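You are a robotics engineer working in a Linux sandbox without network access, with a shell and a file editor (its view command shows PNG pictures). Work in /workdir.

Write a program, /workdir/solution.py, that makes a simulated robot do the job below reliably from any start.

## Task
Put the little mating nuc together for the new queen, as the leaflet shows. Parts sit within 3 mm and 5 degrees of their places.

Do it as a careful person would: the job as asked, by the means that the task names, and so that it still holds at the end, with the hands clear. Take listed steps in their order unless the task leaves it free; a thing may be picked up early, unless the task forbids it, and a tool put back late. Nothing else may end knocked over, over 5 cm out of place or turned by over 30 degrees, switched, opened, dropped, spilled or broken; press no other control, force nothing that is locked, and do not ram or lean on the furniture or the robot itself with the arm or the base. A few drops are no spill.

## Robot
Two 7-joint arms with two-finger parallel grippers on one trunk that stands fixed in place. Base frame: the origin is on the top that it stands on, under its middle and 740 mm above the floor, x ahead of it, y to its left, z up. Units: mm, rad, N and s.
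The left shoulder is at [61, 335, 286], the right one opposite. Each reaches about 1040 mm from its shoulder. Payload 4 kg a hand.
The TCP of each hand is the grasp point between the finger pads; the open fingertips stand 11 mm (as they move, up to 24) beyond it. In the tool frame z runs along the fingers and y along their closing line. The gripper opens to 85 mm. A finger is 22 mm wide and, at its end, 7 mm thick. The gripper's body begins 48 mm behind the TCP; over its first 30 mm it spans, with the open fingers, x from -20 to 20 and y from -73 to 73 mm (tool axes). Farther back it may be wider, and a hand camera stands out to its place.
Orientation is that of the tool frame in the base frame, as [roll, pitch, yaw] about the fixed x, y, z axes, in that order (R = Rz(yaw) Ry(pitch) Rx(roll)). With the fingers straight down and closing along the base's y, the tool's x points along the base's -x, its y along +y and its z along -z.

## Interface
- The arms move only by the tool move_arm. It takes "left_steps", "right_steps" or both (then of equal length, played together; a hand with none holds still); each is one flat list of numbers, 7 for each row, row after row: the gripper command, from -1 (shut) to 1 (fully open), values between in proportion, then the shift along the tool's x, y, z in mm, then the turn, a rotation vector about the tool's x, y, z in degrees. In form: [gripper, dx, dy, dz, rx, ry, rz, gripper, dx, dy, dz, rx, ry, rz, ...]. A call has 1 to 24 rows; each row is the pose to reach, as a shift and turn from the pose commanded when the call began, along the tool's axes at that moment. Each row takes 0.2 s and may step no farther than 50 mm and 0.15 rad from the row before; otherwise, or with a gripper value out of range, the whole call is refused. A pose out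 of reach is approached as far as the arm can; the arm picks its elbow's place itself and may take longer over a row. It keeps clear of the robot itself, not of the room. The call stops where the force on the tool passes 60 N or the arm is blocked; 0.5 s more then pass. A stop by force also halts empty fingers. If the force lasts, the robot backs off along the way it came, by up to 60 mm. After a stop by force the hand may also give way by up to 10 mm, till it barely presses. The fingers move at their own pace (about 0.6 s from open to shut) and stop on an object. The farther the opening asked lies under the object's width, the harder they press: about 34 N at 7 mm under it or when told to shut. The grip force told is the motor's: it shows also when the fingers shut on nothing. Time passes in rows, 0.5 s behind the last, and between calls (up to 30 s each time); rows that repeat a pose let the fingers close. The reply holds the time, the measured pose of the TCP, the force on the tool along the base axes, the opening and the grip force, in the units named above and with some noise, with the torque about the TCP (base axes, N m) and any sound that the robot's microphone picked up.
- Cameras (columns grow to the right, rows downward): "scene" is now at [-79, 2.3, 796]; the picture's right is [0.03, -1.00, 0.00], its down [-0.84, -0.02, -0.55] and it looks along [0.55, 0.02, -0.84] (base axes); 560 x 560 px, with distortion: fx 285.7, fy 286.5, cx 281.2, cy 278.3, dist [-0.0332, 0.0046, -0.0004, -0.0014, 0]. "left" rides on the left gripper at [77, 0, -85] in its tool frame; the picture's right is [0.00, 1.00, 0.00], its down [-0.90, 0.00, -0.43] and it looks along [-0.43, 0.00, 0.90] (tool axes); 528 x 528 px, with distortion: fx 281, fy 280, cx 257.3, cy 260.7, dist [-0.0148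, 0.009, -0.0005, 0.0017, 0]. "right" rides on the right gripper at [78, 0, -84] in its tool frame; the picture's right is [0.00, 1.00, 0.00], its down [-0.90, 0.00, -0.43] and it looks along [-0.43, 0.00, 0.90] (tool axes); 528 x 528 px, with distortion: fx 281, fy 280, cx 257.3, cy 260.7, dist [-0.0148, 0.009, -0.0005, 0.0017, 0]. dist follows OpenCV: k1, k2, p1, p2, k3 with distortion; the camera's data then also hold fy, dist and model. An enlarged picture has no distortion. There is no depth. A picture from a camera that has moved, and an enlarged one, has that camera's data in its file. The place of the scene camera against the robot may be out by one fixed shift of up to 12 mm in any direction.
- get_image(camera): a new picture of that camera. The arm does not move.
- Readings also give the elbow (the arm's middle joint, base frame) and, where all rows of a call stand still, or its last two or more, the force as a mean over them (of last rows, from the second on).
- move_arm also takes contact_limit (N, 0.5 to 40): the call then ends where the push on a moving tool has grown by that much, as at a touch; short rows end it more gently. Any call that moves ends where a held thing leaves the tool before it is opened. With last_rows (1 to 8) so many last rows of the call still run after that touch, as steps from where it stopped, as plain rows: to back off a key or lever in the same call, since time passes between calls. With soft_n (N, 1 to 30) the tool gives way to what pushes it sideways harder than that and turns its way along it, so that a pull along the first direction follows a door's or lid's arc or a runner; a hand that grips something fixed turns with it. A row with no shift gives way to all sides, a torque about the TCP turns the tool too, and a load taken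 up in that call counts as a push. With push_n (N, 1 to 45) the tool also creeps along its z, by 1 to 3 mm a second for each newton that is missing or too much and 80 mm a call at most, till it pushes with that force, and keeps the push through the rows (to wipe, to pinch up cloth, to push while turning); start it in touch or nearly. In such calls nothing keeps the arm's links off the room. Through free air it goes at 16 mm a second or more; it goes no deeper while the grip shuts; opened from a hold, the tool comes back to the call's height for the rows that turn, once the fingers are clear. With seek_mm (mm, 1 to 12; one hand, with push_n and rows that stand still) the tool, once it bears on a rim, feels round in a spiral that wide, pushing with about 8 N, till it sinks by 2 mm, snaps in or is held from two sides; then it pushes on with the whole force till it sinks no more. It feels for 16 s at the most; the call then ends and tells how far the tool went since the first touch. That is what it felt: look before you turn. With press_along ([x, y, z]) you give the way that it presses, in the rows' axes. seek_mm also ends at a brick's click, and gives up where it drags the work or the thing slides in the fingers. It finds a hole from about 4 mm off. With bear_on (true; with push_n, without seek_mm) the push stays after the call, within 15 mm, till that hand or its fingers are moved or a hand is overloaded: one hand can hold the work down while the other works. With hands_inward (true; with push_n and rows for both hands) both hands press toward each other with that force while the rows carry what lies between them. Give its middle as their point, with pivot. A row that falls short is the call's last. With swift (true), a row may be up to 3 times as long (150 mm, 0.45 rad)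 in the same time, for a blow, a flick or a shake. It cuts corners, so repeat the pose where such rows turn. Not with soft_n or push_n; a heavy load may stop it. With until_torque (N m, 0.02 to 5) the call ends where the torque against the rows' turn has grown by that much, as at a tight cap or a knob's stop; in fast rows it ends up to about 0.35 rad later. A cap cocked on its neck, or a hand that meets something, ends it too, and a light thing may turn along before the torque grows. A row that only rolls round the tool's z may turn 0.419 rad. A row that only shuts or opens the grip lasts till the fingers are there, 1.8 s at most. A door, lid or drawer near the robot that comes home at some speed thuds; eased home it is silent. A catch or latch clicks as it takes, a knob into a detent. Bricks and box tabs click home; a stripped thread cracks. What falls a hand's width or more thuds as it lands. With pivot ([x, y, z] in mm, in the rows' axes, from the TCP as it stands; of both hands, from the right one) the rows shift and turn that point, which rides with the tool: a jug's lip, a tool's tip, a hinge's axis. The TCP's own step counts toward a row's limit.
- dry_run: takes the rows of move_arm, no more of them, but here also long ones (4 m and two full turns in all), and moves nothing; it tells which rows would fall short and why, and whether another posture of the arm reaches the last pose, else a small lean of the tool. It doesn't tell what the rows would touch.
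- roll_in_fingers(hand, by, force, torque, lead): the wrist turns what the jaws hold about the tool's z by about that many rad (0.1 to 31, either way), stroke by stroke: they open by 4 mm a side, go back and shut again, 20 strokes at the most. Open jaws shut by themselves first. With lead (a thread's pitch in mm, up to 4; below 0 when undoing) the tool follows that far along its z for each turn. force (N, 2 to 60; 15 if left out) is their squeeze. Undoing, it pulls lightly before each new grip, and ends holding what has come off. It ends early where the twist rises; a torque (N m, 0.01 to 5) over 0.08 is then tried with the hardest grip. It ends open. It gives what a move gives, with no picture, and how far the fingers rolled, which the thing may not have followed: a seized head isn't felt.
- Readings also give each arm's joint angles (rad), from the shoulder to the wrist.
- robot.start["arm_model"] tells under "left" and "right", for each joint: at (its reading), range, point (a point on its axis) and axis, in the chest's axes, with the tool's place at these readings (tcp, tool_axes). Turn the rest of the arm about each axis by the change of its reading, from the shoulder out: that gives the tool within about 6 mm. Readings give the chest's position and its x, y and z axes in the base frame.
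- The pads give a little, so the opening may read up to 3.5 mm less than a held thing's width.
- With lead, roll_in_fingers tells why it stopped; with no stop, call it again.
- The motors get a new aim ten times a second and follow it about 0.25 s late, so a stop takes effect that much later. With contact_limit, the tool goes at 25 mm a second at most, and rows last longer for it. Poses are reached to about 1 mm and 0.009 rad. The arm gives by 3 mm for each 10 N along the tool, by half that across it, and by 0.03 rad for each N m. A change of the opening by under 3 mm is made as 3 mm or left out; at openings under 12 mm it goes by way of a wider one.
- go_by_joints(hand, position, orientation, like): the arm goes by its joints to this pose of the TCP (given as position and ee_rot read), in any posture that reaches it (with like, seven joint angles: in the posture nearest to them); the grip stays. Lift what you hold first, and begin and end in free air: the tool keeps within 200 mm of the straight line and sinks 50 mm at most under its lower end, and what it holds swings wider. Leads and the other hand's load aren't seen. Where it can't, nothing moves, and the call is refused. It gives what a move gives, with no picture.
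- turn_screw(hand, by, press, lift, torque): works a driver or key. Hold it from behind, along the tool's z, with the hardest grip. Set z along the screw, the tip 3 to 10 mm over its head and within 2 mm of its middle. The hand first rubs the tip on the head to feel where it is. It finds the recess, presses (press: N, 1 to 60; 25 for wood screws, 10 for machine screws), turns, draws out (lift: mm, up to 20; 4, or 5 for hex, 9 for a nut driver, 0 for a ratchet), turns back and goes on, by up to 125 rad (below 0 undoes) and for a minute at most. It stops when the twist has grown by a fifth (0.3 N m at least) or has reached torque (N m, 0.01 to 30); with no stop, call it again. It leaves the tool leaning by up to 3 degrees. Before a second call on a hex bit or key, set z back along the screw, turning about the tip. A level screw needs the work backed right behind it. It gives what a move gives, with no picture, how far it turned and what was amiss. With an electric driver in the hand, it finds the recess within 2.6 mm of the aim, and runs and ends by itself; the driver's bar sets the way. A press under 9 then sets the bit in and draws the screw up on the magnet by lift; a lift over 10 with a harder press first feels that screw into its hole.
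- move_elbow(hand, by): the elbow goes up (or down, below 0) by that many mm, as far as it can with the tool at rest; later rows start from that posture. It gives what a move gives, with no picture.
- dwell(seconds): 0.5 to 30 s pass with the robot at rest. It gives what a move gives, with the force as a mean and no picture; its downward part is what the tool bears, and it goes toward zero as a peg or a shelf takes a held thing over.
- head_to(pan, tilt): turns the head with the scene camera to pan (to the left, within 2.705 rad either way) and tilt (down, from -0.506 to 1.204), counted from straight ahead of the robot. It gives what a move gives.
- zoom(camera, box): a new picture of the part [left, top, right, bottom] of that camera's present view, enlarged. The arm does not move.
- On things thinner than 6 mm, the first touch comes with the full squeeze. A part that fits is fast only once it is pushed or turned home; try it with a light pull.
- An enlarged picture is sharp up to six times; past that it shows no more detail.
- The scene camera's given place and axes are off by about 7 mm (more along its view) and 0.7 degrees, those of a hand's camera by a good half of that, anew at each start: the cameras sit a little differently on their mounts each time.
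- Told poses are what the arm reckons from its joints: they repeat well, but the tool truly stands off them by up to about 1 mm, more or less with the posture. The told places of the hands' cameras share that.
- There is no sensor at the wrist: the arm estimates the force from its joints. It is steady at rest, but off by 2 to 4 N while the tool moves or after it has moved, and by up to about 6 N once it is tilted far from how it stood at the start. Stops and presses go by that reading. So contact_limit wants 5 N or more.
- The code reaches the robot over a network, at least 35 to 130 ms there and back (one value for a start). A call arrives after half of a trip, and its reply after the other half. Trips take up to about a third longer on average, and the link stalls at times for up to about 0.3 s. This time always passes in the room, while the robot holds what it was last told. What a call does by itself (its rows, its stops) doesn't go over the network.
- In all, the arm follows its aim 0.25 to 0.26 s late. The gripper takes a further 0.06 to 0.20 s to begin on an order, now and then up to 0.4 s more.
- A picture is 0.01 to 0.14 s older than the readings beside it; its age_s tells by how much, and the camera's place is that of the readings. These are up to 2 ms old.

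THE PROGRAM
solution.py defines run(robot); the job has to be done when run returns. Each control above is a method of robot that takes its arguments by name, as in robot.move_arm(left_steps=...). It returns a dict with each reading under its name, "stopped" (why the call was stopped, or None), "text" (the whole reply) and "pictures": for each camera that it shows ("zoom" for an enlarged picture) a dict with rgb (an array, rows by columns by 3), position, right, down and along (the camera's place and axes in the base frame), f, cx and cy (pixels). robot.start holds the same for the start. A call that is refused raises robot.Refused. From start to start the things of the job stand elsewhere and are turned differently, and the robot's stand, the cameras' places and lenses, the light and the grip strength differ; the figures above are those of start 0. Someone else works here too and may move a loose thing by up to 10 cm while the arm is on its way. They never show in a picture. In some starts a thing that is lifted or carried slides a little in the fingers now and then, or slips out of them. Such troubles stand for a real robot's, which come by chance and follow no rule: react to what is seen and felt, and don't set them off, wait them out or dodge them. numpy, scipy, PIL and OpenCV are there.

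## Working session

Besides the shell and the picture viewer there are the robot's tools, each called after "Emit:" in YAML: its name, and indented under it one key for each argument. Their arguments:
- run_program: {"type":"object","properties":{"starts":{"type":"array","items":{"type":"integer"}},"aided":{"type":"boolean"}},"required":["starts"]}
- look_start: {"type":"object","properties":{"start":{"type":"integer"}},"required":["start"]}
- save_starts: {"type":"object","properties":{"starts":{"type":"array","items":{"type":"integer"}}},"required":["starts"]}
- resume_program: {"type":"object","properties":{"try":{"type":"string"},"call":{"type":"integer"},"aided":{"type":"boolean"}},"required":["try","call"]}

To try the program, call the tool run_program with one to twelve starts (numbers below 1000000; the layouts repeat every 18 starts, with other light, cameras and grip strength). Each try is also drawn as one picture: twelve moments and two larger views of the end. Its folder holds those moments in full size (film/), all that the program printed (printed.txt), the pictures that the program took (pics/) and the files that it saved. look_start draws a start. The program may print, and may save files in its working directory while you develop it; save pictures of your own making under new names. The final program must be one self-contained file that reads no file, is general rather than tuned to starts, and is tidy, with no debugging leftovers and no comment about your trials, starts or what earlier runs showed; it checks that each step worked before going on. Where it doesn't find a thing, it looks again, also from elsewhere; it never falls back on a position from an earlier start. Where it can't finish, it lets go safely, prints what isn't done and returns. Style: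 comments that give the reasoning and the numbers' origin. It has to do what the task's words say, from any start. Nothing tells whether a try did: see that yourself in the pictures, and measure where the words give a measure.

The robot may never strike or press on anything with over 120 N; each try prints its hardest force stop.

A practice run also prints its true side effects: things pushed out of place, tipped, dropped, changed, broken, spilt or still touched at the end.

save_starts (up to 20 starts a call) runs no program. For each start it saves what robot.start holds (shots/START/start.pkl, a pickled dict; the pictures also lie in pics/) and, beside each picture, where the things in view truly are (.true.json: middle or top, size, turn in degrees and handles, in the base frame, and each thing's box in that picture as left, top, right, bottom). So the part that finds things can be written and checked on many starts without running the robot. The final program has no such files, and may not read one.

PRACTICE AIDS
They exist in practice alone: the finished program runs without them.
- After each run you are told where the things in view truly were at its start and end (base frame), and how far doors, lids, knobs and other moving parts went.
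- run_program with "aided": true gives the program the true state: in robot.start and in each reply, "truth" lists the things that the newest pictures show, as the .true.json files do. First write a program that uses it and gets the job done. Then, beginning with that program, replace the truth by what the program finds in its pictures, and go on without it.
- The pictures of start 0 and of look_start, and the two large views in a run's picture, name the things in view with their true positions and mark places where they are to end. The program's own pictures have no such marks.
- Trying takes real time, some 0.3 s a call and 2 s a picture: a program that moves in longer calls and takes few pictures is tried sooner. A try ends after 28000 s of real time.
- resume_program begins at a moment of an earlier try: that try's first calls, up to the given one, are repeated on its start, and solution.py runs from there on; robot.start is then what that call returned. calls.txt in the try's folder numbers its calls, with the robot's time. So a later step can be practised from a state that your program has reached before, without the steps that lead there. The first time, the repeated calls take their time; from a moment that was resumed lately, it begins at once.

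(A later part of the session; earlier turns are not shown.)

```bash
cd /workdir; cat src/h_watch.py
```

```text
# ---------------------------------------------------------------- finding the things and keeping track of them

SEEN = 0.16  # agreement from which a close picture shows the thing; a wrong pose scores under 0.1
FIXED = [1e-3] * 3 + [1e-5] * 3  # deviations of a prior that lets nothing move


def middle_of(thing):
    return apply(thing.place(), thing.shape.middle)


def displacement(shape, A, B):
    """How far any corner of a shape is apart between two poses."""
    return np.linalg.norm(apply(A, shape.hull) - apply(B, shape.hull), axis=1).max()


def turned_over(shape, T):
    """The pose, and those that look much like it: half turns about the middle of the shape's main solid."""
    centre = pose(shape.middle if shape.solids[0].round or shape is FRAME else shape.solids[0].corners.mean(0))
    axes = (EZ,) if shape in (BODY, CROWN, ROOF) else (EX, EY, EZ)
    return [T] + [T @ centre @ turn(axis, 180) @ inv(centre) for axis in axes]


def pinched(part, T):
    """A part's pose in the tool frame once the jaws have shut on it at T. Flat pads square and centre what they hold,
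    but leave a round knob turned as it was."""
    off = T @ part.grip.T
    spin = rotvec(off) * (EY + EZ if part.shape is CROWN else EY)
    pinch = shift(z=fingertip(part.grip.width) - 5)
    return pinch @ pose((inv(pinch) @ off @ pinch)[:3, 3] * (1, 0, 1), rot(spin)) @ inv(pinch) @ inv(part.grip.T)


class Watch(Cell):
    def survey(self):
        """Find everything, and on the way learn how the cameras sit on their mounts."""
        for arm in self.arms.values():  # nothing is known yet: up first, then aside
            self.play(arm, rows_between(arm.T, arm.pulled_in(raised(arm.T, max(0, 350 - arm.T[2, 3])))))
        for arm in sorted(self.arms.values(), key=lambda a: -a.side * a.T[1, 3]):
            self.park(arm)
        board, body = self.board, self.body
        wide = self.look(None)
        balance(wide)
        best_of(board, search_board(wide), [wide], [], (20, 10, 6), 4, standing)
        scene = self.look(None, board.T[:3, 3], 520)
        balance(scene, [board])
        # The leaflet is white like several parts, so it has to be known first. It stands about square to the board.
        poses = search(LEAFLET, [scene], [board], 0, board.T[:3, 3], wanted=2)
        x, y, _ = apply(inv(board.T), poses[0][:3, 3])
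        poses += [board.T @ shift(x + dx, y + dy, -board.T[2, 3]) for dx in range(-80, 81, 40) for dy in (-30, 0, 30)]
        leaflets = [T for _, T in best_of(self.leaflet, poses, [scene], [board], (30, 15, 8), 4, standing)[:3]]
        body.T = search(BODY, [scene], self.things(), MAT, board.T[:3, 3], 430)[0]

        # Each hand looks at its end of the board, then at the body from two sides, which tells its camera's offset.
        views = []
        ends = sorted(apply(board.T, [(-270, -10, 30), (270, -10, 30)]), key=lambda end: -end[1])
        for arm, end in zip(self.arms.values(), ends):
            self.park(self.other(arm))
            self.go_and_see(arm, end[None], slants=(10, 25), distances=(340, 300), room=30)
            views.append(self.look(arm))
            balance(views[-1], self.things())
            for count, distance in enumerate((320, 250)):
                earlier = views[len(views) - count:]
                self.go_and_see(arm, middle_of(body)[None], earlier, (30, 20), (distance, 320), [body], room=30)
                views.append(self.look(arm))
        # A camera's own finger pads are the one thing whose place it knows exactly.
        pads, cameras = [Thing(PADS, np.eye(4), name) for name in self.arms], [a.camera for a in self.arms.values()]
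        priors = {pad: (pad.T, FIXED) for pad in pads}
        fit(views, pads, (), (16, 10, 6, 3, 1.5), priors, cameras)
        best_of(board, [board.T, board.T @ turn(EZ, 180)], views, [body], (25, 12, 6, 3), 2, standing)
        poses = search(BODY, views, self.things(body), MAT, body.T[:3, 3], wanted=2)
        best_of(body, poses + turned_over(BODY, poses[0])[1:], views, self.things(), (12, 6, 3), 2, standing)
        priors[board] = standing(raised(board.T, -board.T[2, 3]), 0.3)
        priors[body] = standing(raised(body.T, MAT - body.T[2, 3]), 0.3)
        fit(views, [board, body, *pads], [self.leaflet], (6, 4, 2.5, 1.5, 1.5), priors, cameras)
        fit([scene], [board, body], [self.leaflet], (25, 15, 8, 4, 3), {t: (t.T, FIXED) for t in (board, body)},
            [self.scene])
        if agreement(views, board, self.things(), 2) < SEEN / 4:  # its border hardly stands out from the table
            raise Trouble("the board with the parts was not made out")
        body.sure = agreement(views, body, self.things(), 1.5) > SEEN
        views.append(scene)
        best_of(self.leaflet, leaflets, views, [board, body], (15, 8, 5), 4, standing)

        # Parts that stand in their racks come first, and large parts before small: what is known misleads no search.
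        for part in self.parts:
            if part.homes and self.spot(part, views, in_rack=True)[0][0] < SEEN:
                part.T = None
        for part in sorted((p for p in self.parts if p.T is None), key=lambda p: -p.shape.radius):
            if self.spot(part, views)[0][0] < SEEN / 2:
                part.T = None
        for part in self.parts:
            part.sure = part.T is not None and tilt(part.T) < 5

    def spot(self, part, views, near=None, in_rack=False):
        """Rough poses of a part from far pictures, as (score, pose), the best first."""
        others, poses = self.things(part), [self.board.T @ home for home in part.homes]
        if in_rack:
            return best_of(part, poses, views, others, (4, 2.5), 1.5, lambda T: (T, [2] * 3 + [0.03] * 3))
        if part is self.body:
            poses = search(BODY, views, others, MAT, near, wanted=3)
            return best_of(part, poses + turned_over(BODY, poses[0])[1:], views, self.things(), (12, 6, 3), 1.5,
                           lambda T: standing(T, 5))
        return best_of(part, poses + search(part.shape, views, others, near=near), views, others, (8, 4, 2.5), 1.5)

    def inspect(self, part):
        """Look at a resting part from near and from several sides; tells whether it is there."""
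        middle, part.views = middle_of(part), []
        arm = self.free_arm_for(middle)
        points = apply(part.T, part.shape.hull * 0.9 + part.shape.middle * 0.1)
        for slant in (30, 45, 45)[:2 + (part.shape in (RED, GREEN))]:  # a slide's knob may hide under it
            try:
                self.go_and_see(arm, points, part.views, (slant, 20), (240, 320), [part])
            except Trouble:
                if not part.views:
                    raise
            part.views.append(self.look(arm, middle, part.shape.radius + 35))
        if part is self.body:
            poses = [part.T] + search(BODY, part.views, self.things(part), MAT, middle, wanted=2)
            score = best_of(part, [turned for T in poses for turned in turned_over(BODY, T)], part.views, self.things(),
                            (15, 8, 4, 2, 1.2), prior=lambda T: standing(T, 5))
        else:
            others = self.things(part)
            best_of(part, [part.T] + search(part.shape, part.views, others, near=middle, wanted=3), part.views, others)
            score = best_of(part, turned_over(part.shape, part.T), part.views, others, (5, 2.5, 1.2, 1))
        if part.round and tilt(part.T) > 8:  # of a round part's headings, take the one with a level x axis
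            axis = part.T[:3, 2]
            level = unit(np.cross(EZ, axis))
            part.T = pose(part.T[:3, 3], np.c_[level, np.cross(axis, level), axis])
        part.sure = score[0][0] > SEEN
        return part.sure

    def find(self, part, afresh=False):
        """Make sure of a resting part's pose: look where it should be, then around there, then everywhere.
        Afresh: what was taken for the part may have been something else, so begin with everywhere."""
        if afresh:
            part.last = None
        elif part.T is not None:
            if part.sure:
                return
            part.last = middle_of(part)
            if self.inspect(part):
                return
        places = list(apply(self.board.T, [(x, y, 20) for x in (-300, 0, 300) for y in (-110, 110)]))
        for near, spots in ((part.last, [part.last] * 2), (None, places)):
            if spots[0] is None:
                continue
            if part is not self.body:
                part.T = None
            views = []
            for spot in sorted(spots, key=lambda p: p[1]):
                arm = self.free_arm_for(spot)
                try:
                    self.go_and_see(arm, np.array([(*spot[:2], 40)]), views[-1:], (20, 10, 35), (330, 380), [part], 30)
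                except Trouble:
                    continue
                views.append(self.look(arm))
            if near is None:
                self.park(arm)
                views.append(self.look(None, self.board.T[:3, 3], 620))
            for score, part.T in self.spot(part, views, near)[:2] if views else ():
                if score > SEEN / 4 and self.inspect(part):
                    return
        if part is not self.body:
            part.T = None
        raise Trouble(f"the {part.name} is nowhere to be seen")

    def track(self, thing, views, but=None):
        """Bring a resting thing's pose up to date; the agreement with the last of the pictures."""
        start, others, results = thing.T, self.things(but), []
        expected, sigma = standing(start, 2) if thing is self.body else (start, [3, 3, 2, 0.02, 0.02, 0.1])
        for reaches, loose in (((2, 1.2, 1), 1), ((10, 5, 2.5, 1.5, 1), 2)):
            thing.T = start
            fit(views, [thing], others, reaches, {thing: (expected, np.multiply(sigma, loose))})
            score = agreement(views[-1:], thing, others)
            # Most of the time nothing has moved, so a pose farther off has to agree better by that much more.
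            results.append((score / (1 + min(displacement(thing.shape, start, thing.T), 20) / 30), score, thing.T))
        _, score, T = max(results, key=lambda result: result[0])
        thing.T = T if score > SEEN / 2 else start
        return score

    def track_held(self, part, views, fresh=False, side=None):
        """Bring a held part's pose up to date from its own hand's pictures; tells by how many mm it has slipped.

        One camera judges depth poorly, so the pose is kept tied to the anchor unless another agrees clearly better.
        With a picture from the side, by the other hand, the body is fitted too, and so is that camera's place, because
        the two arms' readings disagree by a millimetre or two.
        """
        others, anchor, body, cameras = self.things(), part.anchor, self.body.T, []
        pinch = shift(z=fingertip(part.grip.width) - 5)
        if side:
            cameras, views = [Camera(side.camera.name)], views + [side]
            cameras[0].cast, side.told, side.camera = side.camera.cast, side.T, cameras[0]

        def attempt(start, reaches, slide, swing):
            part.T, self.body.T = start, body
            priors = {part: (start, [slide, 0.3, slide, 0.004, swing, swing if part.shape is CROWN else 0.004])}
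            if side:
                priors[self.body], side.camera.mount = standing(body, 2), np.eye(4)
            fit(views, list(priors), others, reaches, priors, cameras)
            inward = -(inv(pinch) @ part.T @ inv(anchor) @ pinch)[2, 3]  # its weight can only draw it outward
            return agreement(views, part, others) * (inward < 3), part.T, self.body.T

        reaches = (4, 2.5, 1.5, 1) if fresh or side else (1.5, 1)
        steady = attempt(anchor, reaches, 1.5, 0.015) if fresh else attempt(anchor, reaches, 0.7, 0.005)
        loose = [attempt(anchor, (3, 1.5, 1), 3, 0.05), attempt(anchor, (10, 5, 2.5, 1.5, 1), 6, 0.15)]
        if max(result[0] for result in (steady, *loose)) < 1.5 * SEEN:
            loose += [attempt(pinch @ shift(z=dz) @ turn(EY, a) @ inv(pinch) @ anchor, (8, 4, 2, 1), 6, 0.15)
                      for a, dz in ((0, 6), (12, 2), (-12, 2), (25, 2), (-25, 2), (45, 2), (-45, 2))]
        if fresh and not part.round:  # it may have been moved along the pads while the hand came down
            shifted = [part.grip.bent(aside, 0, 0, 0) for aside in (-45, -30, -15, 15, 30, 45)]
            loose += [attempt(inv(g.T), (8, 4, 2, 1), 6, 0.05) for g in shifted if bearing(part.shape, g) > 20]
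        best = max(loose, key=lambda result: result[0])
        slip = displacement(part.shape, anchor, best[1])
        slipped = best[0] > max(1.25 * steady[0] + 0.03, SEEN) and slip > 1.2
        _, part.T, self.body.T = best if slipped else steady
        if slipped or fresh:
            part.anchor = part.T
        return slip * slipped
```

```bash
cd /workdir; sed -n 1,260p src/i_job.py
```

```text
# ---------------------------------------------------------------- the job

STEEPEST = 52  # degrees of lean; with more, the gripper's body comes down to the things around
HOVER = 55  # mm back from a grip, where the hand stops for a last look
TRIES = 7  # at one part


class Job(Watch):
    restless = 0  # failed tries at the present part; each makes the next choice of grip more random
    onlooker = None  # the other hand while it watches a part go in; False if it can't

    # ---- planning

    def at_stop(self, seat, stop, held):
        """The tool's pose for a part (held: its pose in the tool frame) at an offset from its seat."""
        return self.body.T @ pose(stop) @ seat @ inv(held)

    def strain(self, arm, tool):
        """The cost of a tool pose: for its lean, and for being near the ends of the arm's reach."""
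        if lean(tool) > STEEPEST or not (arm.might_reach(tool) and arm.might_reach(backed(tool, HOVER))):
            return np.inf
        span = np.linalg.norm(apply(tool, (0, 0, -310)) - arm.points[1])
        return lean(tool) / 40 + max(span - 640, 360 - span, 0) / 40

    def room(self, part, T, tool, width, more):
        """The gap around a gripper that comes up to a part at T, opened by so much more than its width, and shuts."""
        others = self.things(part) + [self.mast]
        coming = [self.gap(backed(tool, by), min(width + more, 85), others) for by in (0, 12, 30, HOVER)]
        # The part itself only has to pass between jaws that are open by 2 mm a side, so its gap is scaled up.
        own = [9 * self.gap(backed(tool, by), width + 4, [Thing(part.shape, T)]) - 3 for by in (0, 12)]
        return min(self.gap(tool, width, others), *coming, *own)

    def room_at_seat(self, part, seat, held, width):
        """The gap around the gripper as it lets go at the seat and leaves, and around the part just above the nuc."""
        tool = self.at_stop(seat, (0, 0, 0), held)
        others, loose = self.things(part) + [self.mast], self.things(part, self.body) + [self.mast]
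        above = self.gap(self.at_stop(seat, part.stops[1], held), width, loose, Thing(part.shape, held))
        return min(above, *(self.gap(backed(tool, by), width + RELEASE, others) for by in (0, 15, HOVER)))

    def way_in(self, arm, part, seat, held, width, start, q):
        """Rows that carry a part to its first stop, if the arm can also go on from there to the seat."""
        poses = [self.at_stop(seat, stop, held) for stop in (part.stops[0], (0, 0, 0))]
        way = self.route(arm, poses[0], start, q, Thing(part.shape, held), part, width)
        if way and arm.follow(way[1], rows_between(*poses) + rows_between(poses[1], backed(poses[1], HOVER))):
            return way[0]
        return None

    def lifted(self, part, tool, grip):
        """Straight up from a grip till the part is clear of its rack or whatever it lies among."""
        for by in range(25, 140, 15):
            if self.gap(raised(tool, by), grip.width, self.things(part), Thing(part.shape, inv(grip.T))) > 8:
                break
        return raised(tool, by)

    def way_to_grip(self, arm, part, grip, opening):
        """Rows to just short of a grip, if the arm can also take the part up; with the pose and the joints then."""
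        tool = part.T @ grip.T
        hover, up = backed(tool, HOVER), self.lifted(part, tool, grip)
        way = self.route(arm, hover, opening=opening)
        course = way and arm.follow(way[1], rows_between(hover, tool) + rows_between(tool, up))
        return course and (way[0], up, course[-1])

    def side_by_side(self, first, second):
        """The gap between the grippers of two grips on one part, while one comes and the other goes."""
        up = shift(z=1000)  # away from the table
        return min(self.gap(up @ backed(moving.T, by), min(moving.width + 12, 85),
                            [Thing(gripper_shape(round(still.width)), up @ still.T)])
                   for moving, still in ((first, second), (second, first)) for by in (0, 25))

    def last_grips(self, arm, part):
        """Up to eight grips with which this arm can put the part in, as (cost, grip), the cheapest first."""
        options = [(grip.cost + self.strain(arm, self.body.T @ seat @ grip.T), grip, seat)
                   for grip in part.grips for seat in part.seats]
        found = {}
        with self.imagined(self.other(arm), *self.other(arm).home):
            for cost, grip, seat in sorted(options, key=lambda option: option[0])[:150]:
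                hold = part, seat, inv(grip.T), grip.width
                if (cost < np.inf and len(found) < 8 and grip not in found and self.room_at_seat(*hold) > -0.5
                        and self.way_in(arm, *hold, *arm.home)):
                    found[grip] = cost
        return [(cost, grip) for grip, cost in found.items()]

    def bent_grips(self, part):
        """For a part in a tight spot: its roomiest grips, bent in random steps for as long as the room grows."""
        def merit(grip):
            tool = part.T @ grip.T
            if lean(tool) > STEEPEST or bearing(part.shape, grip) < 30:
                return -np.inf
            return min(self.room(part, part.T, tool, grip.width, 8), 5)

        found = []
        for grip in sorted(part.grips, key=merit)[-10:]:
            best, amounts = merit(grip), np.zeros(4)
            for size in np.geomspace(1, 0.25, 70):
                tried = amounts + RANDOM.normal(0, size, 4) * (6, 1, 10, 4)
                if (gained := merit(grip.bent(*tried))) > best:
                    best, amounts = gained, tried
            found.append(grip.bent(*amounts))
        return found

    def plan_pick(self, part, pressed):
        """The hand, the grip and the opening to take a part up with, for putting it in or else for handing it over;
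        or None. When pressed, it bends the grips, asks for less room, and may take the part just to lay it down."""
        choice = part.grips + self.bent_grips(part) if pressed else part.grips
        least = 1 - 0.5 * self.restless if pressed else 1.2
        last_grips = lru_cache(None)(lambda arm: self.last_grips(arm, part))

        @lru_cache(None)
        def pick_cost(grip):
            """The cost of the tight room, and by how much the jaws open beyond the width: 16 mm, or else 8."""
            gaps = [(self.room(part, part.T, part.T @ grip.T, grip.width, more), more) for more in (16, 8)]
            return min((max(6 - gap, 0) / 2 + (more < 16) if gap > least else np.inf, more) for gap, more in gaps)

        @lru_cache(None)
        def seat_cost(grip, number):
            gap = self.room_at_seat(part, part.seats[number], inv(grip.T), grip.width)
            return max(2 - gap, 0) if gap > -0.5 else np.inf

        def takeover_cost(arm, grip):
            for cost, last in last_grips(self.other(arm)):
                if (gap := self.side_by_side(grip, last)) > 5:
                    return cost + max(20 - gap, 0) / 8
            return 15 if pressed else np.inf

        options = []
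        for arm, grip in itertools.product(self.arms.values(), choice):
            tool = part.T @ grip.T
            cost = grip.cost + self.strain(arm, tool) + apart(arm.T, tool) / 1000 + angle(arm.T, tool) / 400
            cost += 1.5 * self.restless * RANDOM.random()
            options.append((cost + 6, arm, grip, None))
            for number, seat in enumerate(part.seats):
                there = self.body.T @ seat @ grip.T
                options.append((cost + self.strain(arm, there) + angle(tool, there) / 400, arm, grip, number))
        # Best first: the costly checks are made only for an option that is still the cheapest without them.
        queue = [(cost, i, False) for i, (cost, *_) in enumerate(options) if cost < np.inf]
        heapq.heapify(queue)
        while queue:
            cost, i, checked = heapq.heappop(queue)
            _, arm, grip, number = options[i]
            extra, more = pick_cost(grip)
            if not checked:
                if extra < np.inf:
                    extra += takeover_cost(arm, grip) if number is None else seat_cost(grip, number)
                if extra < np.inf:
                    heapq.heappush(queue, (cost + extra, i, True))
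                continue
            with self.imagined(self.other(arm), *self.other(arm).parked):
                opening = min(grip.width + more, 85)
                for start in ((arm.T, arm.q), arm.home):
                    with self.imagined(arm, *start):
                        way = self.way_to_grip(arm, part, grip, opening)
                    if way and (number is None or any(
                            self.way_in(arm, part, part.seats[number], inv(grip.T), grip.width, *onward)
                            for onward in (way[1:], arm.home))):
                        return arm, grip, opening
        return None

    def plan_entry(self, arm, part):
        """The seat for the part as this hand holds it and the rows to its first stop, or None."""
        tools = [self.at_stop(seat, (0, 0, 0), part.T) for seat in part.seats]
        costs = [self.strain(arm, tool) + angle(arm.T, tool) / 400 + self.restless * RANDOM.random() for tool in tools]
        for i in np.argsort(costs):
            if costs[i] < np.inf and self.room_at_seat(part, part.seats[i], part.T, part.grip.width) > -1.5:
                rows = self.way_in(arm, part, part.seats[i], part.T, part.grip.width, arm.T, arm.q)
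                if rows:
                    return part.seats[i], rows
        return None

    def plan_meeting(self, giver, part):
        """The other hand's grip, and the giver's rows to a pose in the air where the hands lean toward each other."""
        taker, options = self.other(giver), []
        # Both arms reach these places. One beside the nuc is better, for what falls into the nuc is hard to get out.
        places = np.array([(x, y, z) for x, z in ((380, 270), (470, 270), (560, 250), (420, 380))
                           for y in (0, 150, -150)])
        beside = BODY.distance(apply(inv(self.body.T), places) * (1, 1, 0))
        places = list(zip(places, np.clip(80 - beside, 0, 80) / 30 + (places[:, 2] + np.abs(places[:, 1]) / 2) / 200))
        for cost, grip in self.last_grips(taker, part):
            gap = self.side_by_side(Grip(inv(part.T), part.grip.width, 0), grip)
            if gap < 3:
                continue
            second = part.T @ grip.T
            across, down = unit(EZ - second[:3, 2]), unit(EZ + second[:3, 2] + 1e-3 * EX)
            R = Rotation.align_vectors([-giver.side * EY, -EZ], [across, down], [10, 1])[0].as_matrix()
            for (place, risk), yaw, pitch in itertools.product(places, (0, 25, -25),
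                                                               (0, 25, -25, 50, -50, 90, -90, 135, -135, 180)):
                T = pose(place) @ turn(EZ, yaw) @ turn(EY, pitch) @ pose(R=R) @ pose(-second[:3, 3] / 2)
                steepest = max(lean(T), lean(T @ second))
                if steepest < 110 and giver.might_reach(T) and taker.might_reach(T @ second):
                    effort = steepest / 30 + abs(yaw) / 60 + angle(giver.T, T) / 300 + risk
                    options.append((cost + max(20 - gap, 0) / 8 + effort + self.restless * RANDOM.random(), grip, T))
        for _, grip, T in sorted(options, key=lambda option: option[0])[:200]:
            way = self.route(giver, T)
            if way and giver.follow(way[1], rows_between(T, backed(T, 70))):
                with self.imagined(giver, T, way[1]):
                    tool = T @ part.T @ grip.T
                    second = self.route(taker, backed(tool, HOVER), opening=grip.width + 12)
                    if second and taker.follow(second[1], rows_between(backed(tool, HOVER), tool)):
                        return grip, way[0]
        return None

    def plan_laying(self, arm, part):
        """Rows to 12 mm over a free spot of the board, best of all so that one hand can take the part from there to
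        its seat; or None."""
        others = self.obstacles(arm)
        spots = apply(self.board.T, [(x, y, MAT) for x in range(-380, 381, 40) for y in range(-120, 121, 40)])
        around = [Thing(RACKS, self.board.T)] + [t for t in others if t is not self.board]
        room = np.min([t.shape.distance(apply(inv(t.place(self.tools())), spots + 10 * EZ)) for t in around], 0)
        room = np.minimum(room - part.shape.radius, 70)  # with that much around it, a part can be taken in any way
        last = [(cost, a, grip) for a in self.arms.values() for cost, grip in self.last_grips(a, part)]
        rests = [pose(R=R) for R in sorted(part.shape.rests, key=lambda R: lean(pose(R=R) @ inv(part.T)))[:2]]
        # If the hand can't lie that flat, the part is set on an edge and tips over the rest of the way.
        flat = rests[0] @ inv(part.T)
        tipped = [turn(np.cross(flat[:3, 2], -EZ), lean(flat) - 35) @ rests[0]] if lean(flat) > 35 else []
        options = []
        for R, i, yaw in itertools.product(rests + tipped, np.argsort(-room)[:50], range(0, 360, 60)):
            T = turn(EZ, yaw) @ R
            corners = apply(T, part.shape.hull)
            T = pose(spots[i] - (*corners[:, :2].mean(0), corners[:, 2].min())) @ T
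            tool = T @ inv(part.T)
            if arm.might_reach(tool):
                onward = min([cost + self.strain(a, T @ grip.T) for cost, a, grip in last] + [6])
                onward = 12 if tipped and R is tipped[0] else onward
                far = np.linalg.norm(spots[i] - middle_of(self.body))
                options.append((min(self.strain(arm, tool), 5) + onward + far / 300 - room[i] / 15, raised(tool, 12)))
        free = (tool for _, tool in sorted(options, key=lambda option: option[0])
                if self.gap(tool, part.grip.width + 12, others, part) > 10)
        return next((way[0] for tool in itertools.islice(free, 40) if (way := self.route(arm, tool))), None)

    # ---- doing

    def close_on(self, arm, part, grip, T):
        """Feel the way to a grip on a part at T and shut the jaws; they must stop at the part's width."""
        tool, opening = T @ grip.T, arm.asked
        self.play(arm, rows_between(arm.T, backed(tool, 22), mm=17))
        goal = unturned(tool, arm.T, fingertip(grip.width) * EZ)
        if self.feel_to(arm, goal, start=backed(goal, 22)) and (apart(arm.T, goal) < 1.2 or self.feel_to(arm, goal)):
            self.jaws(arm, 0)
            if max(grip.width - 4, 0.8) < arm.opening < grip.width + 2.5:
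                part.holder, part.grip, part.views = arm.name, grip, []
                part.T = part.anchor = pinched(part, inv(arm.T) @ T)
                return
            self.jaws(arm, opening)
        self.play(arm, rows_between(arm.T, backed(tool, HOVER), mm=20))
        raise Trouble(f"the {arm.name} hand got no proper grip on the {part.name}")

    def pick(self, part):
        plan = self.plan_pick(part, pressed=False) or self.plan_pick(part, pressed=True)
        if plan is None:
            part.sure = False
            raise Trouble(f"there is no way to take the {part.name} and put it in")
        arm, grip, opening = plan
        self.park(self.other(arm))
        way = self.plan_or_tidy(arm, self.way_to_grip, part, grip, opening)
        if not way:
            raise Trouble(f"the {arm.name} hand has no way to the {part.name}")
        arm.asked = opening
        self.travel(arm, way[0][-1], way[0])
        part.sure = False
        before = part.T
        score = self.track(part, part.views + [self.look(arm, middle_of(part), part.shape.radius + 25)])
```

```bash
cd /workdir; sed -n 261,500p src/i_job.py
```

```text
        if score < SEEN or displacement(part.shape, before, part.T) > 7:
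            raise Trouble(f"the {part.name} is not where it was")
        if self.room(part, part.T, part.T @ grip.T, grip.width, opening - grip.width) < -0.5 * self.restless:
            raise Trouble(f"there is no room for the fingers at the {part.name}")
        self.close_on(arm, part, grip, part.T)
        up = self.lifted(part, arm.T, grip)
        if not self.feel_to(arm, raised(arm.T, 15), force=18):
            self.let_go(arm, part, opening)
            raise Trouble(f"the {part.name} is caught on something")
        self.travel(arm, up, rows_between(arm.T, up, mm=25))
        self.track_held(part, [self.look(arm)], fresh=True)

    def let_go(self, arm, part, opening):
        """Open so far and draw back; once the fingers are clear they open fully, to be out of the camera's way."""
        part.T, part.holder, part.sure = part.place(self.tools()), None, False
        self.jaws(arm, opening)
        clear, away = backed(arm.T, 14), backed(arm.T, HOVER)
        room = self.gap(away, 85, self.obstacles(arm)) > 10
        self.play(arm, [clear] + rows_between(clear, away, mm=25) + [away], then_open=85 if room else None)

    def hand_over(self, giver, part):
        """Pass the part to the other hand in the air, into a grip by which it can be put in."""
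        taker = self.other(giver)
        self.park(taker)
        plan = self.plan_or_tidy(giver, self.plan_meeting, part)
        if plan is None:
            self.set_down(giver, part)
            raise Trouble(f"the {part.name} can't be put in as it was held")
        grip, rows = plan
        self.travel(giver, rows[-1], rows)
        self.track_held(part, [self.look(giver)])
        taker.asked = min(grip.width + 12, 85)
        seen = Thing(part.shape, part.place(self.tools()))  # the part as the taker's own camera places it
        self.travel(taker, backed(seen.T @ grip.T, HOVER))
        if self.track(seen, [self.look(taker, middle_of(seen), part.shape.radius + 25)], part) < SEEN / 2:
            self.park(taker)
            self.set_down(giver, part)
            raise Trouble(f"the {part.name} is not held as was thought")
        opening = part.grip.width + 12
        self.close_on(taker, part, grip, seen.T)
        self.jaws(giver, opening)
        self.play(giver, rows_between(giver.T, backed(giver.T, 70), mm=20))
        self.park(giver)
        self.track_held(part, [self.look(taker)], fresh=True)

    def set_down(self, arm, part):
        rows = self.plan_or_tidy(arm, self.plan_laying, part)
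        if not rows:
            raise Trouble(f"there is no place to lay the {part.name} down")
        self.travel(arm, rows[-1], rows)
        self.feel_to(arm, raised(rows[-1], -13), mm=2)
        self.let_go(arm, part, part.grip.width + 12)

    def call_onlooker(self, arm, part, seat):
        """Bring the other hand to where it sees the part going in, if it can get there and hasn't been called yet."""
        if self.onlooker is None:
            self.onlooker = False
            with suppress(Trouble):
                points = apply(self.body.T @ raised(seat, part.stops[1][2]), part.shape.hull)
                self.go_and_see(self.other(arm), points, (), (65, 55, 75), (300, 360), [part, self.body], 35)
                self.onlooker = self.other(arm)

    def sight(self, arm, part, seat, close=False):
        """Measure the held part and the body in the same pictures, so that the camera's own errors cancel."""
        key, anchor, before = apply(part.place(self.tools()), part.key), part.anchor, self.body.T
        views = [self.look(arm, key, 70)] if close and part.shape.radius < 100 else []
        views.append(self.look(arm))
        if not self.onlooker and self.track_held(part, views) > 2.5:  # so large a slip needs two eyes to measure it
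            self.call_onlooker(arm, part, seat)
            if self.onlooker:
                part.anchor = anchor
        side = self.onlooker and self.look(self.onlooker, middle_of(self.body) + 40 * EZ, 170)
        # A body that was moved far fits in many wrong places; it needs a proper search.
        score = self.track(self.body, [side] if side else views)
        self.body.sure = score > 0.75 * SEEN and displacement(BODY, before, self.body.T) < 7
        if not self.body.sure:
            raise Trouble("the nuc body is not where it was")
        if side:
            self.track_held(part, views, side=side)

    def misfit(self, part, lower=0):
        """How far a part, set so many mm lower, is from its seat, where 1 is the task's 3 mm or 5 degrees."""
        T = raised(inv(self.body.T) @ part.place(self.tools()), -lower)
        return min(max(np.linalg.norm(apply(T, part.shape.middle) - apply(seat, part.shape.middle)) / 3,
                       (tilt(T) if part.round else angle(T, seat)) / 5) for seat in part.seats)

    def try_entry(self, arm, part, seat, stops, nudge):
        """Lower the part from stop to stop, setting it right on the way; tells whether it got home."""
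        def tool(stop):
            return unturned(self.at_stop(seat, stop + nudge, part.T), arm.T, apply(part.T, part.key))

        def lower(above, stop, force=7, mm=3):
            return self.feel_to(arm, tool(stop), force, mm, tool(above)) and arm.T[2, 3] < tool(stop)[2, 3] + 1.5

        above = stops[0]
        for number, stop in enumerate(stops[1:]):
            if not lower(above, stop, mm=3 if number else 5):
                return False
            self.sight(arm, part, seat, close=not number)
            off = apply(arm.T @ part.T, part.key) - apply(tool(stop) @ part.T, part.key)
            if number and displacement(part.shape, arm.T @ part.T, tool(stop) @ part.T) > 3:
                return False  # a corner is caught, and the part turns in the fingers
            above = stop
            if not number and (np.linalg.norm(off[:2]) > 0.6 or angle(arm.T, tool(stop)) > 0):
                above = stop - 3 * EZ  # the last free millimetres serve to set it right
                lower(stop, above)
        # A part that is home stops the hand within a millimetre or two of where it should, or slips a little.
        if lower(above, 3 * EZ, part.push, 3 if above[2] < 30 else 5):
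            lower(3 * EZ, -5 * EZ, part.push, 1.5)
        reached = (inv(self.body.T) @ arm.T @ part.T)[2, 3] - seat[2, 3]
        if not -3.7 < reached < 2.2:
            return False
        self.track_held(part, [self.look(arm)])  # it may have stayed behind while the fingers slid on
        return self.misfit(part, reached) < 0.9

    def rise_to(self, arm, part, seat, stop):
        """Straight up, till the part is at least as high as this stop."""
        rise = self.at_stop(seat, stop, part.T)[2, 3] - arm.T[2, 3]
        if rise > 0:
            self.play(arm, rows_between(arm.T, raised(arm.T, rise), mm=10))

    def seat_part(self, arm, part, seat):
        """Try the entry till it works: three times as measured, then a little to each side. Tells whether it did."""
        stops, self.onlooker = part.stops, None
        nudges = [0 * EX] * 3 + [mm * sign * way for mm in (0.8, 1.6) for way in part.nudges for sign in (1, -1)]
        for count, nudge in enumerate(nudges):
            # The roof hides the body from the hand that holds it; and two eyes may do what one has failed at.
            if count == (0 if part.shape is ROOF or self.restless else 2):
                self.call_onlooker(arm, part, seat)
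            for _ in range(3):
                self.sight(arm, part, seat)
                goal = self.at_stop(seat, stops[0], part.T)
                if displacement(part.shape, arm.T @ part.T, goal @ part.T) < 4:
                    break
                if self.room_at_seat(part, seat, part.T, part.grip.width) < -1.5:
                    return False
                self.feel_to(arm, goal)
            if self.try_entry(arm, part, seat, stops, nudge):
                return True
            stops = [part.stops[1] + 6 * EZ] + part.stops[1:]
            self.rise_to(arm, part, seat, stops[0])
        return False

    def insert(self, arm, part, seat, rows):
        self.travel(arm, rows[-1], rows)
        try:
            if not self.seat_part(arm, part, seat):
                self.body.sure = False
                raise Trouble(f"the {part.name} does not go in")
        except Trouble:
            if part.held:
                self.rise_to(arm, part, seat, part.stops[0])
            raise
        self.let_go(arm, part, part.grip.width + RELEASE)
        # The touch has told that it is in. It could still have come up with the fingers, or fallen over.
        view = self.look(arm)
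        self.track(self.body, [view])
        part.T = placed = self.body.T @ seat
        there, in_sight = agreement([view], part, self.things()), len(view.outline(part, self.things(part))) > 60
        best = self.track(part, [view])
        if in_sight and (best < SEEN / 2 or (self.misfit(part) > 0.8 and there < 0.75 * best)):
            raise Trouble(f"the {part.name} may not sit right")
        part.T = placed

    def install(self, part):
        self.find(self.body)
        if part.held and self.restless and self.restless % 2 == 0:  # this hold has had its chances
            self.set_down(self.arms[part.holder], part)
        if not part.held:
            self.find(part, afresh=self.restless in (1, 4))
            if self.misfit(part) < 3 and part.views:
                self.track(self.body, part.views)
            if self.misfit(part) < 0.85:
                return
            self.pick(part)
        self.park(self.other(self.arms[part.holder]))
        plan = self.plan_or_tidy(self.arms[part.holder], self.plan_entry, part)
        if plan is None:
            self.hand_over(self.arms[part.holder], part)
            plan = self.plan_or_tidy(self.arms[part.holder], self.plan_entry, part)
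        if plan is None:
            raise Trouble(f"there is no way to the {part.name}'s place")
        self.insert(self.arms[part.holder], part, *plan)

    def get_bearings(self):
        """Survey the table, anew if that goes wrong; tells whether it worked."""
        for _ in range(3):
            for thing in (self.board, self.leaflet, self.body, *self.parts):
                thing.T = None
            try:
                self.survey()
                return True
            except Exception as trouble:
                print(f"Looking again: {trouble}")
        return False

    def work_through(self, step):
        """Put in the parts of one step; one that can't be taken now waits for the others. Returns those left."""
        left, failures = list(step), {part: 0 for part in step}
        while left and failures[left[0]] < TRIES:
            part = left[0]
            self.restless = max(failures[part] - 1, 0)
            try:
                self.install(part)
            except Exception as trouble:  # a refused call or a fit that breaks down is a failed try like any other
                print(f"Trying again: {trouble}")
                failures[part] += 1
                if not part.held:
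                    left.append(left.pop(0))
                continue
            part.T, part.holder = inv(self.body.T) @ part.T, self.body
            left.remove(part)
            print(f"The {part.name} is in.")
        return left

    def clear_away(self):
        """Lay down what is still held and take both hands away."""
        for arm in self.arms.values():
            for action in (lambda: self.load(arm) and self.set_down(arm, self.load(arm)), lambda: self.park(arm)):
                try:
                    action()
                except (Trouble, self.robot.Refused) as trouble:
                    print(f"While clearing away: {trouble}")


def run(robot):
    job = Job(robot)
    if job.get_bearings():
        for step in job.steps:
            if job.work_through(step):  # a part is left out, and the next step would shut it out for good
                break
    job.clear_away()
    missing = [part.name for part in job.parts if part.holder is not job.body]
    print("Not done: " + ", ".join(missing) if missing else "The nuc is put together.")
```

```bash
cd /workdir; cat build.py dbg.py drop.py nd.py; echo ------; cat lg.py; echo -----; cat st.py; echo ----; cat ov.py
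```

```text
import glob,sys
s=''.join(open(f).read() for f in sorted(glob.glob('/workdir/src/*.py')))
if 'final' not in sys.argv: s+='\n\n'+open('/workdir/dbg.py').read()+''.join(open(f).read() for f in sys.argv[1:])
open('/workdir/solution.py','w').write(s); print(len(s.splitlines()),'lines')
# ---- practice-only logging, appended to the program by build.py
import os, pickle, sys, time, warnings
warnings.filterwarnings("ignore", "Gimbal")
LOG = open("log.txt", "w")
def _f(T):
    return "None" if T is None else "(%.1f %.1f %.1f|%.1f %.1f %.1f)" % (*T[:3, 3], *Rotation.from_matrix(T[:3, :3]).as_euler("xyz", degrees=True))
def _who():
    f, names = sys._getframe(2), []
    while f and len(names) < 4:
        if f.f_code.co_name[0] not in "_<" and f.f_code.co_name not in ("run", "install", "work_through"):
            names.append(f.f_code.co_name)
        f = f.f_back
    return "<".join(names)
def _log(*a):
    print(*a, file=LOG, flush=True)
_S = dict(n=0, calls=0, clock=0); _CAP = [900]; _MOVES = []
_run0 = run
def run(robot):
    try:
        _run0(robot)
    except KeyboardInterrupt:
        print("capped")
    finally:
        pickle.dump(_MOVES, open("moves.pk", "wb"))
def _wrap(cls, name):
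    def deco(fn):
        old = getattr(cls, name)
        setattr(cls, name, lambda self, *a, **k: fn(old, self, *a, **k))
    return deco
@_wrap(Cell, "take_in")
def _take_in(old, self, reply):
    _S["calls"] += 1; _S["clock"] = reply["clock"]; _S["reply"] = reply
    return old(self, reply)
@_wrap(Cell, "play")
def _play(old, self, arm, rows, **k):
    stopped = "exc"
    if _S["clock"] > _CAP[0]:
        _CAP[0] = 1e9; raise KeyboardInterrupt
    _MOVES.append((arm.name, arm.T, rows[-1], k))
    try:
        stopped = old(self, arm, rows, **k)
        return stopped
    finally:
        r = _S["reply"]; _MOVES[-1] += (arm.T, stopped, _S["calls"])
        _log("#%d t%.0f %s %s n=%d" % (_S["calls"], _S["clock"], arm.name[0], _who(), len(rows)), _f(arm.T), "err", np.round(arm.T[:3, 3] - rows[-1][:3, 3], 1), "%.2f" % angle(arm.T, rows[-1]),
             "F", np.round(arm.force, 1), "o%.1f" % arm.opening, np.round(arm.q, 1) if len(rows) > 8 and not k else "", "STOP " + stopped[:90] if stopped else "")
@_wrap(Cell, "look")
def _look(old, self, arm, *a):
    v = old(self, arm, *a)
    _S["n"] += 1; _S["calls"] += 1; v.n = _S["n"]
    cv2.imwrite("v%03d.png" % v.n, v.rgb[:, :, ::-1])
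    pickle.dump(dict(f=v.f, centre=v.centre, told=v.told, camera=v.camera.name, mount=v.camera.mount, cast=v.camera.cast, tools=v.tools, openings=v.openings, balls=v.balls, state=_state(self)), open("v%03d.pk" % v.n, "wb"))
    _log("#%d view %d %s %s" % (_S["calls"], v.n, v.camera.name, _who()))
    return v
def _state(job):
    return [(t.T, "body" if t.holder is job.body else t.holder) for t in (job.board, job.leaflet, job.body, *job.parts)]
@_wrap(Watch, "track")
def _track(old, self, part, views, *a):
    before = part.T; score = old(self, part, views, *a)
    extra = "" if part is self.body else " inbody " + _f(inv(self.body.T) @ part.place(self.tools()))
    _log("   track", getattr(part, "name", "seen"), "%.2f" % score, "d%.1f" % displacement(part.shape, before, part.T), _f(part.T), extra)
    pickle.dump(_state(self), open("s%03d.pk" % views[-1].n, "wb"))
    return score
@_wrap(Watch, "track_held")
def _held(old, self, part, views, **k):
    before = part.T; slip = old(self, part, views, **k)
    _log("   track", part.name, "%.2f" % agreement(views, part, self.things()), "d%.1f" % displacement(part.shape, before, part.T), "SLIP %.1f" % slip if slip else "", "JOINT" if k.get("side") else "",
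         "slid " + _f(part.T @ part.grip.T), "inbody " + _f(inv(self.body.T) @ part.place(self.tools())))
    pickle.dump(_state(self), open("s%03d.pk" % views[-1].n, "wb"))
    return slip
@_wrap(Job, "try_entry")
def _entry(old, self, arm, part, seat, *a):
    ok = old(self, arm, part, seat, *a)
    _log("   ENTRY", part.name, ok, _f(inv(seat) @ inv(self.body.T) @ arm.T @ part.T))
    return ok
_best_of = best_of
def best_of(thing, poses, views, *a, **k):
    r = _best_of(thing, poses, views, *a, **k)
    _log("   best", getattr(thing, "name", "board/leaflet"), _who(), " ".join("%.2f" % s for s, _ in r), _f(r[0][1]))
    return r
@_wrap(Watch, "survey")
def _survey(old, self):
    old(self)
    _log("mounts", *[_f(c.mount) + str(np.round(c.cast[:2], 2)) for c in (self.scene, *(a.camera for a in self.arms.values()))])
    pickle.dump((_state(self), {c.name: (c.mount, c.cast) for c in (self.scene, *(a.camera for a in self.arms.values()))}), open("survey.pk", "wb"))
@_wrap(Watch, "inspect")
def _inspect(old, self, part):
    ok = old(self, part)
    for v in part.views:
        pickle.dump(_state(self), open("s%03d.pk" % v.n, "wb"))
    return ok
@_wrap(Job, "plan_pick")
def _plan(old, self, part, **a):
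    t = time.process_time(); r = old(self, part, **a)
    if r is None:
        _log("== no plan", "%.1fs" % (time.process_time() - t)); return r
    arm, grip, opening = r
    _log("== plan", part.name, arm.name, "w", grip.width, opening, "cost %.1f" % grip.cost, _f(grip.T), "lean %.0f" % lean(part.T @ grip.T), "%.1fs" % (time.process_time() - t))
    return r
@_wrap(Job, "install")
def _install(old, self, part):
    _log("==== install", part.name)
    try:
        return old(self, part)
    except Exception as e:
        _log("!!!!", repr(e))
        if not isinstance(e, Trouble):
            import traceback; _log(traceback.format_exc()); print("EXCEPTION", traceback.format_exc())
        raise
# ---- practice-only: let some parts fall on the way, to try the recovery
_CAP[0] = 1500; _D = {}
@_wrap(Watch, "survey")
def _survey2(old, self):
    old(self)
    rng = np.random.default_rng(int(self.robot.start["pictures"]["scene"]["rgb"].astype(np.int64).sum() % 1000003))
    kinds = rng.choice(["queen excluder", "feeder", "comb frame", "vent slide", "entrance slide", "crown board", "cork", "cell plug", "roof"], _NDROP, replace=False)
    _D.update({k: int(rng.integers(2, 6)) for k in kinds}); _D["rng"] = rng
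    print("drops", {str(k): v for k, v in _D.items() if k != "rng"})
    cv2.imwrite("leaflet.png", Cell.look(self, None, middle_of(self.leaflet), 240).rgb[:, :, ::-1])
@_wrap(Cell, "travel")
def _travel(old, self, arm, goal, rows=None):
    part = self.load(arm)
    if part is not None and part.name in _D and rows is not None and _who().split("<")[0] in ("insert", "hand_over", "set_down"):
        k = min(_D.pop(part.name), len(rows) - 1)
        self.play(arm, rows[:k])
        _log("   DROP", part.name, _f(inv(self.body.T) @ part.place(self.tools())))
        w = min(arm.opening + 8, 85) / 42.5 - 1
        self.robot.move_arm(**{arm.name + "_steps": [w, 0, 0, 0, 0, 0, 0] * 2})
        self.play(arm, [arm.T])
        rows = rows[k:]
    return old(self, arm, goal, rows)
@_wrap(Job, "work_through")
def _through(old, self, step):
    left = old(self, step)
    if left:
        print("FAILED", [p.name for p in left]); self.clear_away()
    return []
_NDROP = 3
------
import sys,re
# usage: lg.py run 'part name' occurrence_from count [moves]
L=open('runs/%s/log.txt'%sys.argv[1] if sys.argv[1][0]!='/' else sys.argv[1]+'/log.txt').read().split('==== install ')[1:]
if len(sys.argv)==2:
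    for i,b in enumerate(L):
        t=re.findall(r' t(\d+) ',b) or ['?']; e=re.findall(r'!!!! (.*)',b); print(i,b.split('\n')[0],'t',t[0],t[-1],'entries',b.count('sight<try_entry'),e[0][8:-1] if e else '')
    sys.exit()
a,b=(list(map(int,sys.argv[2].split('-')))*2)[:2]; mx=int(sys.argv[3]) if len(sys.argv)>3 else 999; out=[]
for blk in L[a:b+1]:
    for l in blk.split('\n'):
        if re.match(r'#\d+ t\d+ . (shift_to|travel<(park|go_and))',l) and 'STOP' not in l and 'all' not in sys.argv: continue
        l=re.sub(r'<(try_entry|seat_part|insert|close_on|pick|find|inspect|hand_over)(?=[< ]|$)','',l); l=re.sub(r'stopped in row (\d+).*',r'\1',l); l=re.sub(r'\[( *-?\d\.\d? *){7}\]','',l); l=re.sub(r' +',' ',l)
        if ' view ' in l: out.append(' v'+l.split()[2]+l.split()[3][0]); continue
        if 'track nuc body' in l: out.append(' |b '+' '.join(re.sub(r'True ','',l[15:]).split()[:2])); continue
        l=re.sub(r'track [a-z ]+','',l) if l.startswith(' track') and not out.append('') else l
        if l.startswith(' ') and re.match(r' [01]\.',l): out.append(l.replace('True ','')); continue
        if re.match(r'#\d+ t',l) and 'full' not in sys.argv: l=re.sub(r'\([^)]*\) ','',l,count=1)
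        out.append(('' if l.startswith(' track') else '\n')+l.replace('True ',''))
print('\n'.join(''.join(out).split('\n')[:mx]))
-----
from dev import *
class Rob:
    class Refused(Exception): pass
def load_view(d,n,job):
    p=pickle.load(open(f'{d}/v{n:03d}.pk','rb')); v=View.__new__(View)
    cam=job.scene if p['camera']=='scene' else job.arms[p['camera']].camera
    cam.mount,cam.cast=p['mount'],p['cast']
    v.camera,v.tools,v.openings,v.balls,v.f,v.centre,v.told=cam,p['tools'],p['openings'],p['balls'],p['f'],p['centre'],p['told']
    v.rgb=cv2.imread(f'{d}/v{n:03d}.png')[:,:,::-1].copy(); v.size=np.array(v.rgb.shape[1::-1]); v.n=n; v.state=p['state']
    return v
def job_at(run,n):
    d='/workdir/runs/'+run; r=Rob(); r.start=pickle.load(open('/workdir/shots/%d/start.pkl'%(int(run.split('start')[1])%18),'rb'))
    job=Job(r); job.d=d
    for name,(m,c) in pickle.load(open(d+'/survey.pk','rb'))[1].items():
        cam=job.scene if name=='scene' else job.arms[name].camera; cam.mount,cam.cast=m,c
    v=load_view(d,n,job); f=f'{d}/s{n:03d}.pk'; state=pickle.load(open(f,'rb')) if os.path.exists(f) else v.state
    for t,(T,h) in zip((job.board,job.leaflet,job.body,*job.parts),state):
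        t.T,t.holder=T,job.body if h=='body' else h
        if t is not job.board and t is not job.leaflet and t.held: t.grip=min(t.grips,key=lambda g:apart(g.T,inv(T))+angle(g.T,inv(T))); t.anchor=T
    for h,a in job.arms.items():
        a.T=v.tools[h]; a.opening=v.openings[h]; a.asked=0 if job.load(a) else a.opening
        c=a.follow(a.home[1],rows_between(a.home[0],a.T)) or a.follow(a.home[1],rows_between(a.home[0],a.T,True)); a.q=c[-1] if c else a.home[1]
        if not c: print('no q for',h)
    return job,v
def part(job,name): return [p for p in job.parts if p.name.startswith(name)][0]
----
from dev import *
SHAPES=[BOARD,LEAFLET,BODY]+[p.shape for st in list_steps() for p in st]
def things_of(state):
    L=[Thing(sh,T,h) for sh,(T,h) in zip(SHAPES,state)]
    for t in L:
        if t.holder=='body': t.holder=L[2]
    return L
def getview(d,n,cams=None):
    k=pickle.load(open(f'{d}/v{n:03d}.pk','rb')); c=Camera(k['camera']) if cams is None else cams[k['camera']]
    if cams is None: c.mount,c.cast=k['mount'],k['cast']
    T=k['told']; v=View(dict(rgb=cv2.imread(f'{d}/v{n:03d}.png')[:,:,::-1],f=k['f'],cx=k['centre'][0]+.5,cy=k['centre'][1]+.5,position=T[:3,3],right=T[:3,0],down=T[:3,1],along=T[:3,2]),c,k['tools'],k['openings'],k['balls'])
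    v.before=things_of(k['state']); p=f'{d}/s{n:03d}.pk'; v.after=things_of(pickle.load(open(p,'rb'))) if os.path.exists(p) else v.before; v.n=n
    return v
if __name__=='__main__':
    a=sys.argv[1:]; raw='raw' in a; sv='sv' in a; sc=1.5 if 'big' in a else 1; ims=[]
    for x in a:
        if x in('raw','sv','big'): continue
        if not x.isdigit(): d=x if x[0]=='/' else 'runs/'+x; continue
        if sv:
            st,m=pickle.load(open(d+'/survey.pk','rb')); cams=newmounts()
            for c in cams: cams[c].mount,cams[c].cast=m[c]
            v=getview(d,int(x),cams); L=things_of(st)
        else: v=getview(d,int(x)); L=v.after
        L=[t for t in L if t.T is not None]
        ims.append(label(overlay(v,[] if raw else [t for t in L if sv or t.shape not in(BOARD,LEAFLET)],L,sc),x))
    montage(ims,2 if sc>1 or len(ims)==4 else min(3,len(ims)))
```

```bash
cd /workdir; cat p7.py; echo -----; cat p10.py; echo ----; cat p4.py; echo; python - <<'E'
import cv2,glob,numpy as np
fs=sorted(glob.glob('runs/010_*/leaflet.png'))
print(fs)
ims=[cv2.resize(cv2.imread(f),(400,400)) for f in fs]
while len(ims)%4: ims.append(np.zeros_like(ims[0]))
cv2.imwrite('m.png',np.vstack([np.hstack(ims[i:i+4]) for i in range(0,len(ims),4)]))
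E
```

```text
# continue a real run's state in the offline sim: p7.py RUN VIEW FIRSTSTEP LASTSTEP
import sys
src=open('/workdir/sim.py').read().split("if __name__")[0].replace('from dev import *','')
exec(open('/workdir/dev.py').read()); exec(open('/workdir/st.py').read().replace('from dev import *','')); exec(src)
RUN,n,a,b=sys.argv[1],*map(int,sys.argv[2:5])
d='/tmp/sim'+RUN[-2:]+sys.argv[2]; os.makedirs(d,exist_ok=True); os.chdir(d); exec(open('/workdir/dbg.py').read())
job,v=job_at(RUN,n); s=Sim(int(RUN.split('start')[1])%18); job.robot=s; s.th=[]
for t in job.things():
    th=Thing(t.shape,t.T if t.held else t.place(),t.holder if t.held else None); th.name=getattr(t,'name','board'); s.th.append(th)
    if t.held: s.hold[t.holder]=th
for h,arm in job.arms.items():
    s.A[h].T,s.A[h].q,s.A[h].opening=arm.T,arm.q,arm.opening; s.mount[h]=arm.camera.mount; arm.camera.cast=Camera(h).cast
s.mount['scene']=job.scene.mount; job.scene.cast=Camera('s').cast; job.body.sure=True
for p in job.parts: p.sure=p.T is not None and tilt(p.T)<5
t0=time.time()
for step in job.steps[a:b]:
    if job.work_through([p for p in step if p.holder is not job.body]): break
job.clear_away(); s.report(); print('cpu %.0f'%(time.time()-t0),d)
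-----
from st import *
from ov import things_of
NAMES=['nuc board','nuc leaflet','nuc body','queen excluder','fondant feeder','comb frame','comb frame','comb frame','vent slide','entrance slide','crown board','feed hole cork','cell plug','nuc roof']
def errs(L,st):
    out=[]
    for t,n in zip(L,NAMES):
        if t.T is None: out.append(None); continue
        c=apply(t.T,t.shape.corners); 
        m=apply(t.T,t.shape.middle)
        d=[np.array(x['centre'][:2])-m[:2] for x in truth(st) if x['name']==n]
        out.append(min(d,key=np.linalg.norm) if d else np.zeros(2))
    return out
if __name__=='__main__':
  for run in sorted(glob.glob('runs/0[01][09]_*')):
    if not os.path.exists(run+'/survey.pk'): continue
    st,m=pickle.load(open(run+'/survey.pk','rb')); L=things_of(st); e=errs(L,int(run.split('start')[1]))
    print(run[5:],'board',L[0].T[:2,:2].T@e[0],' '.join('--' if x is None else '%.0f'%np.linalg.norm(x) for x in e[1:]))
----
from st import *
job,v=job_at(sys.argv[1],int(sys.argv[2])); p=part(job,sys.argv[3]); L=[]
for i,g in enumerate(p.grips):
    tool=p.T@g.T; st=[job.strain(a,tool) for a in job.arms.values()]
    if lean(tool)<60:
        r=max(job.room(p,p.T,tool,g.width,m) for m in (16,8))
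        worst=min((min(job.gap(backed(tool,by),g.width+w,[t]) for by in (0,12,30,55) for w in (0,8)),getattr(t,'name','board')) for t in job.things(p))
        L.append((r,i,g,st,worst))
for r,i,g,st,w in sorted(L,key=lambda x:-x[0])[:10]:
    print(i,g.width,fmt(g.T),'lean %.0f'%lean(p.T@g.T),np.round(st,1),'room %.1f'%r,w[1],'side %.0f'%max(job.side_by_side(g,l) for l in p.grips[:6]))

['runs/010_start19/leaflet.png', 'runs/010_start27/leaflet.png', 'runs/010_start28/leaflet.png', 'runs/010_start30/leaflet.png', 'runs/010_start33/leaflet.png', 'runs/010_start35/leaflet.png', 'runs/010_start36/leaflet.png', 'runs/010_start38/leaflet.png', 'runs/010_start40/leaflet.png', 'runs/010_start41/leaflet.png', 'runs/010_start43/leaflet.png']
```

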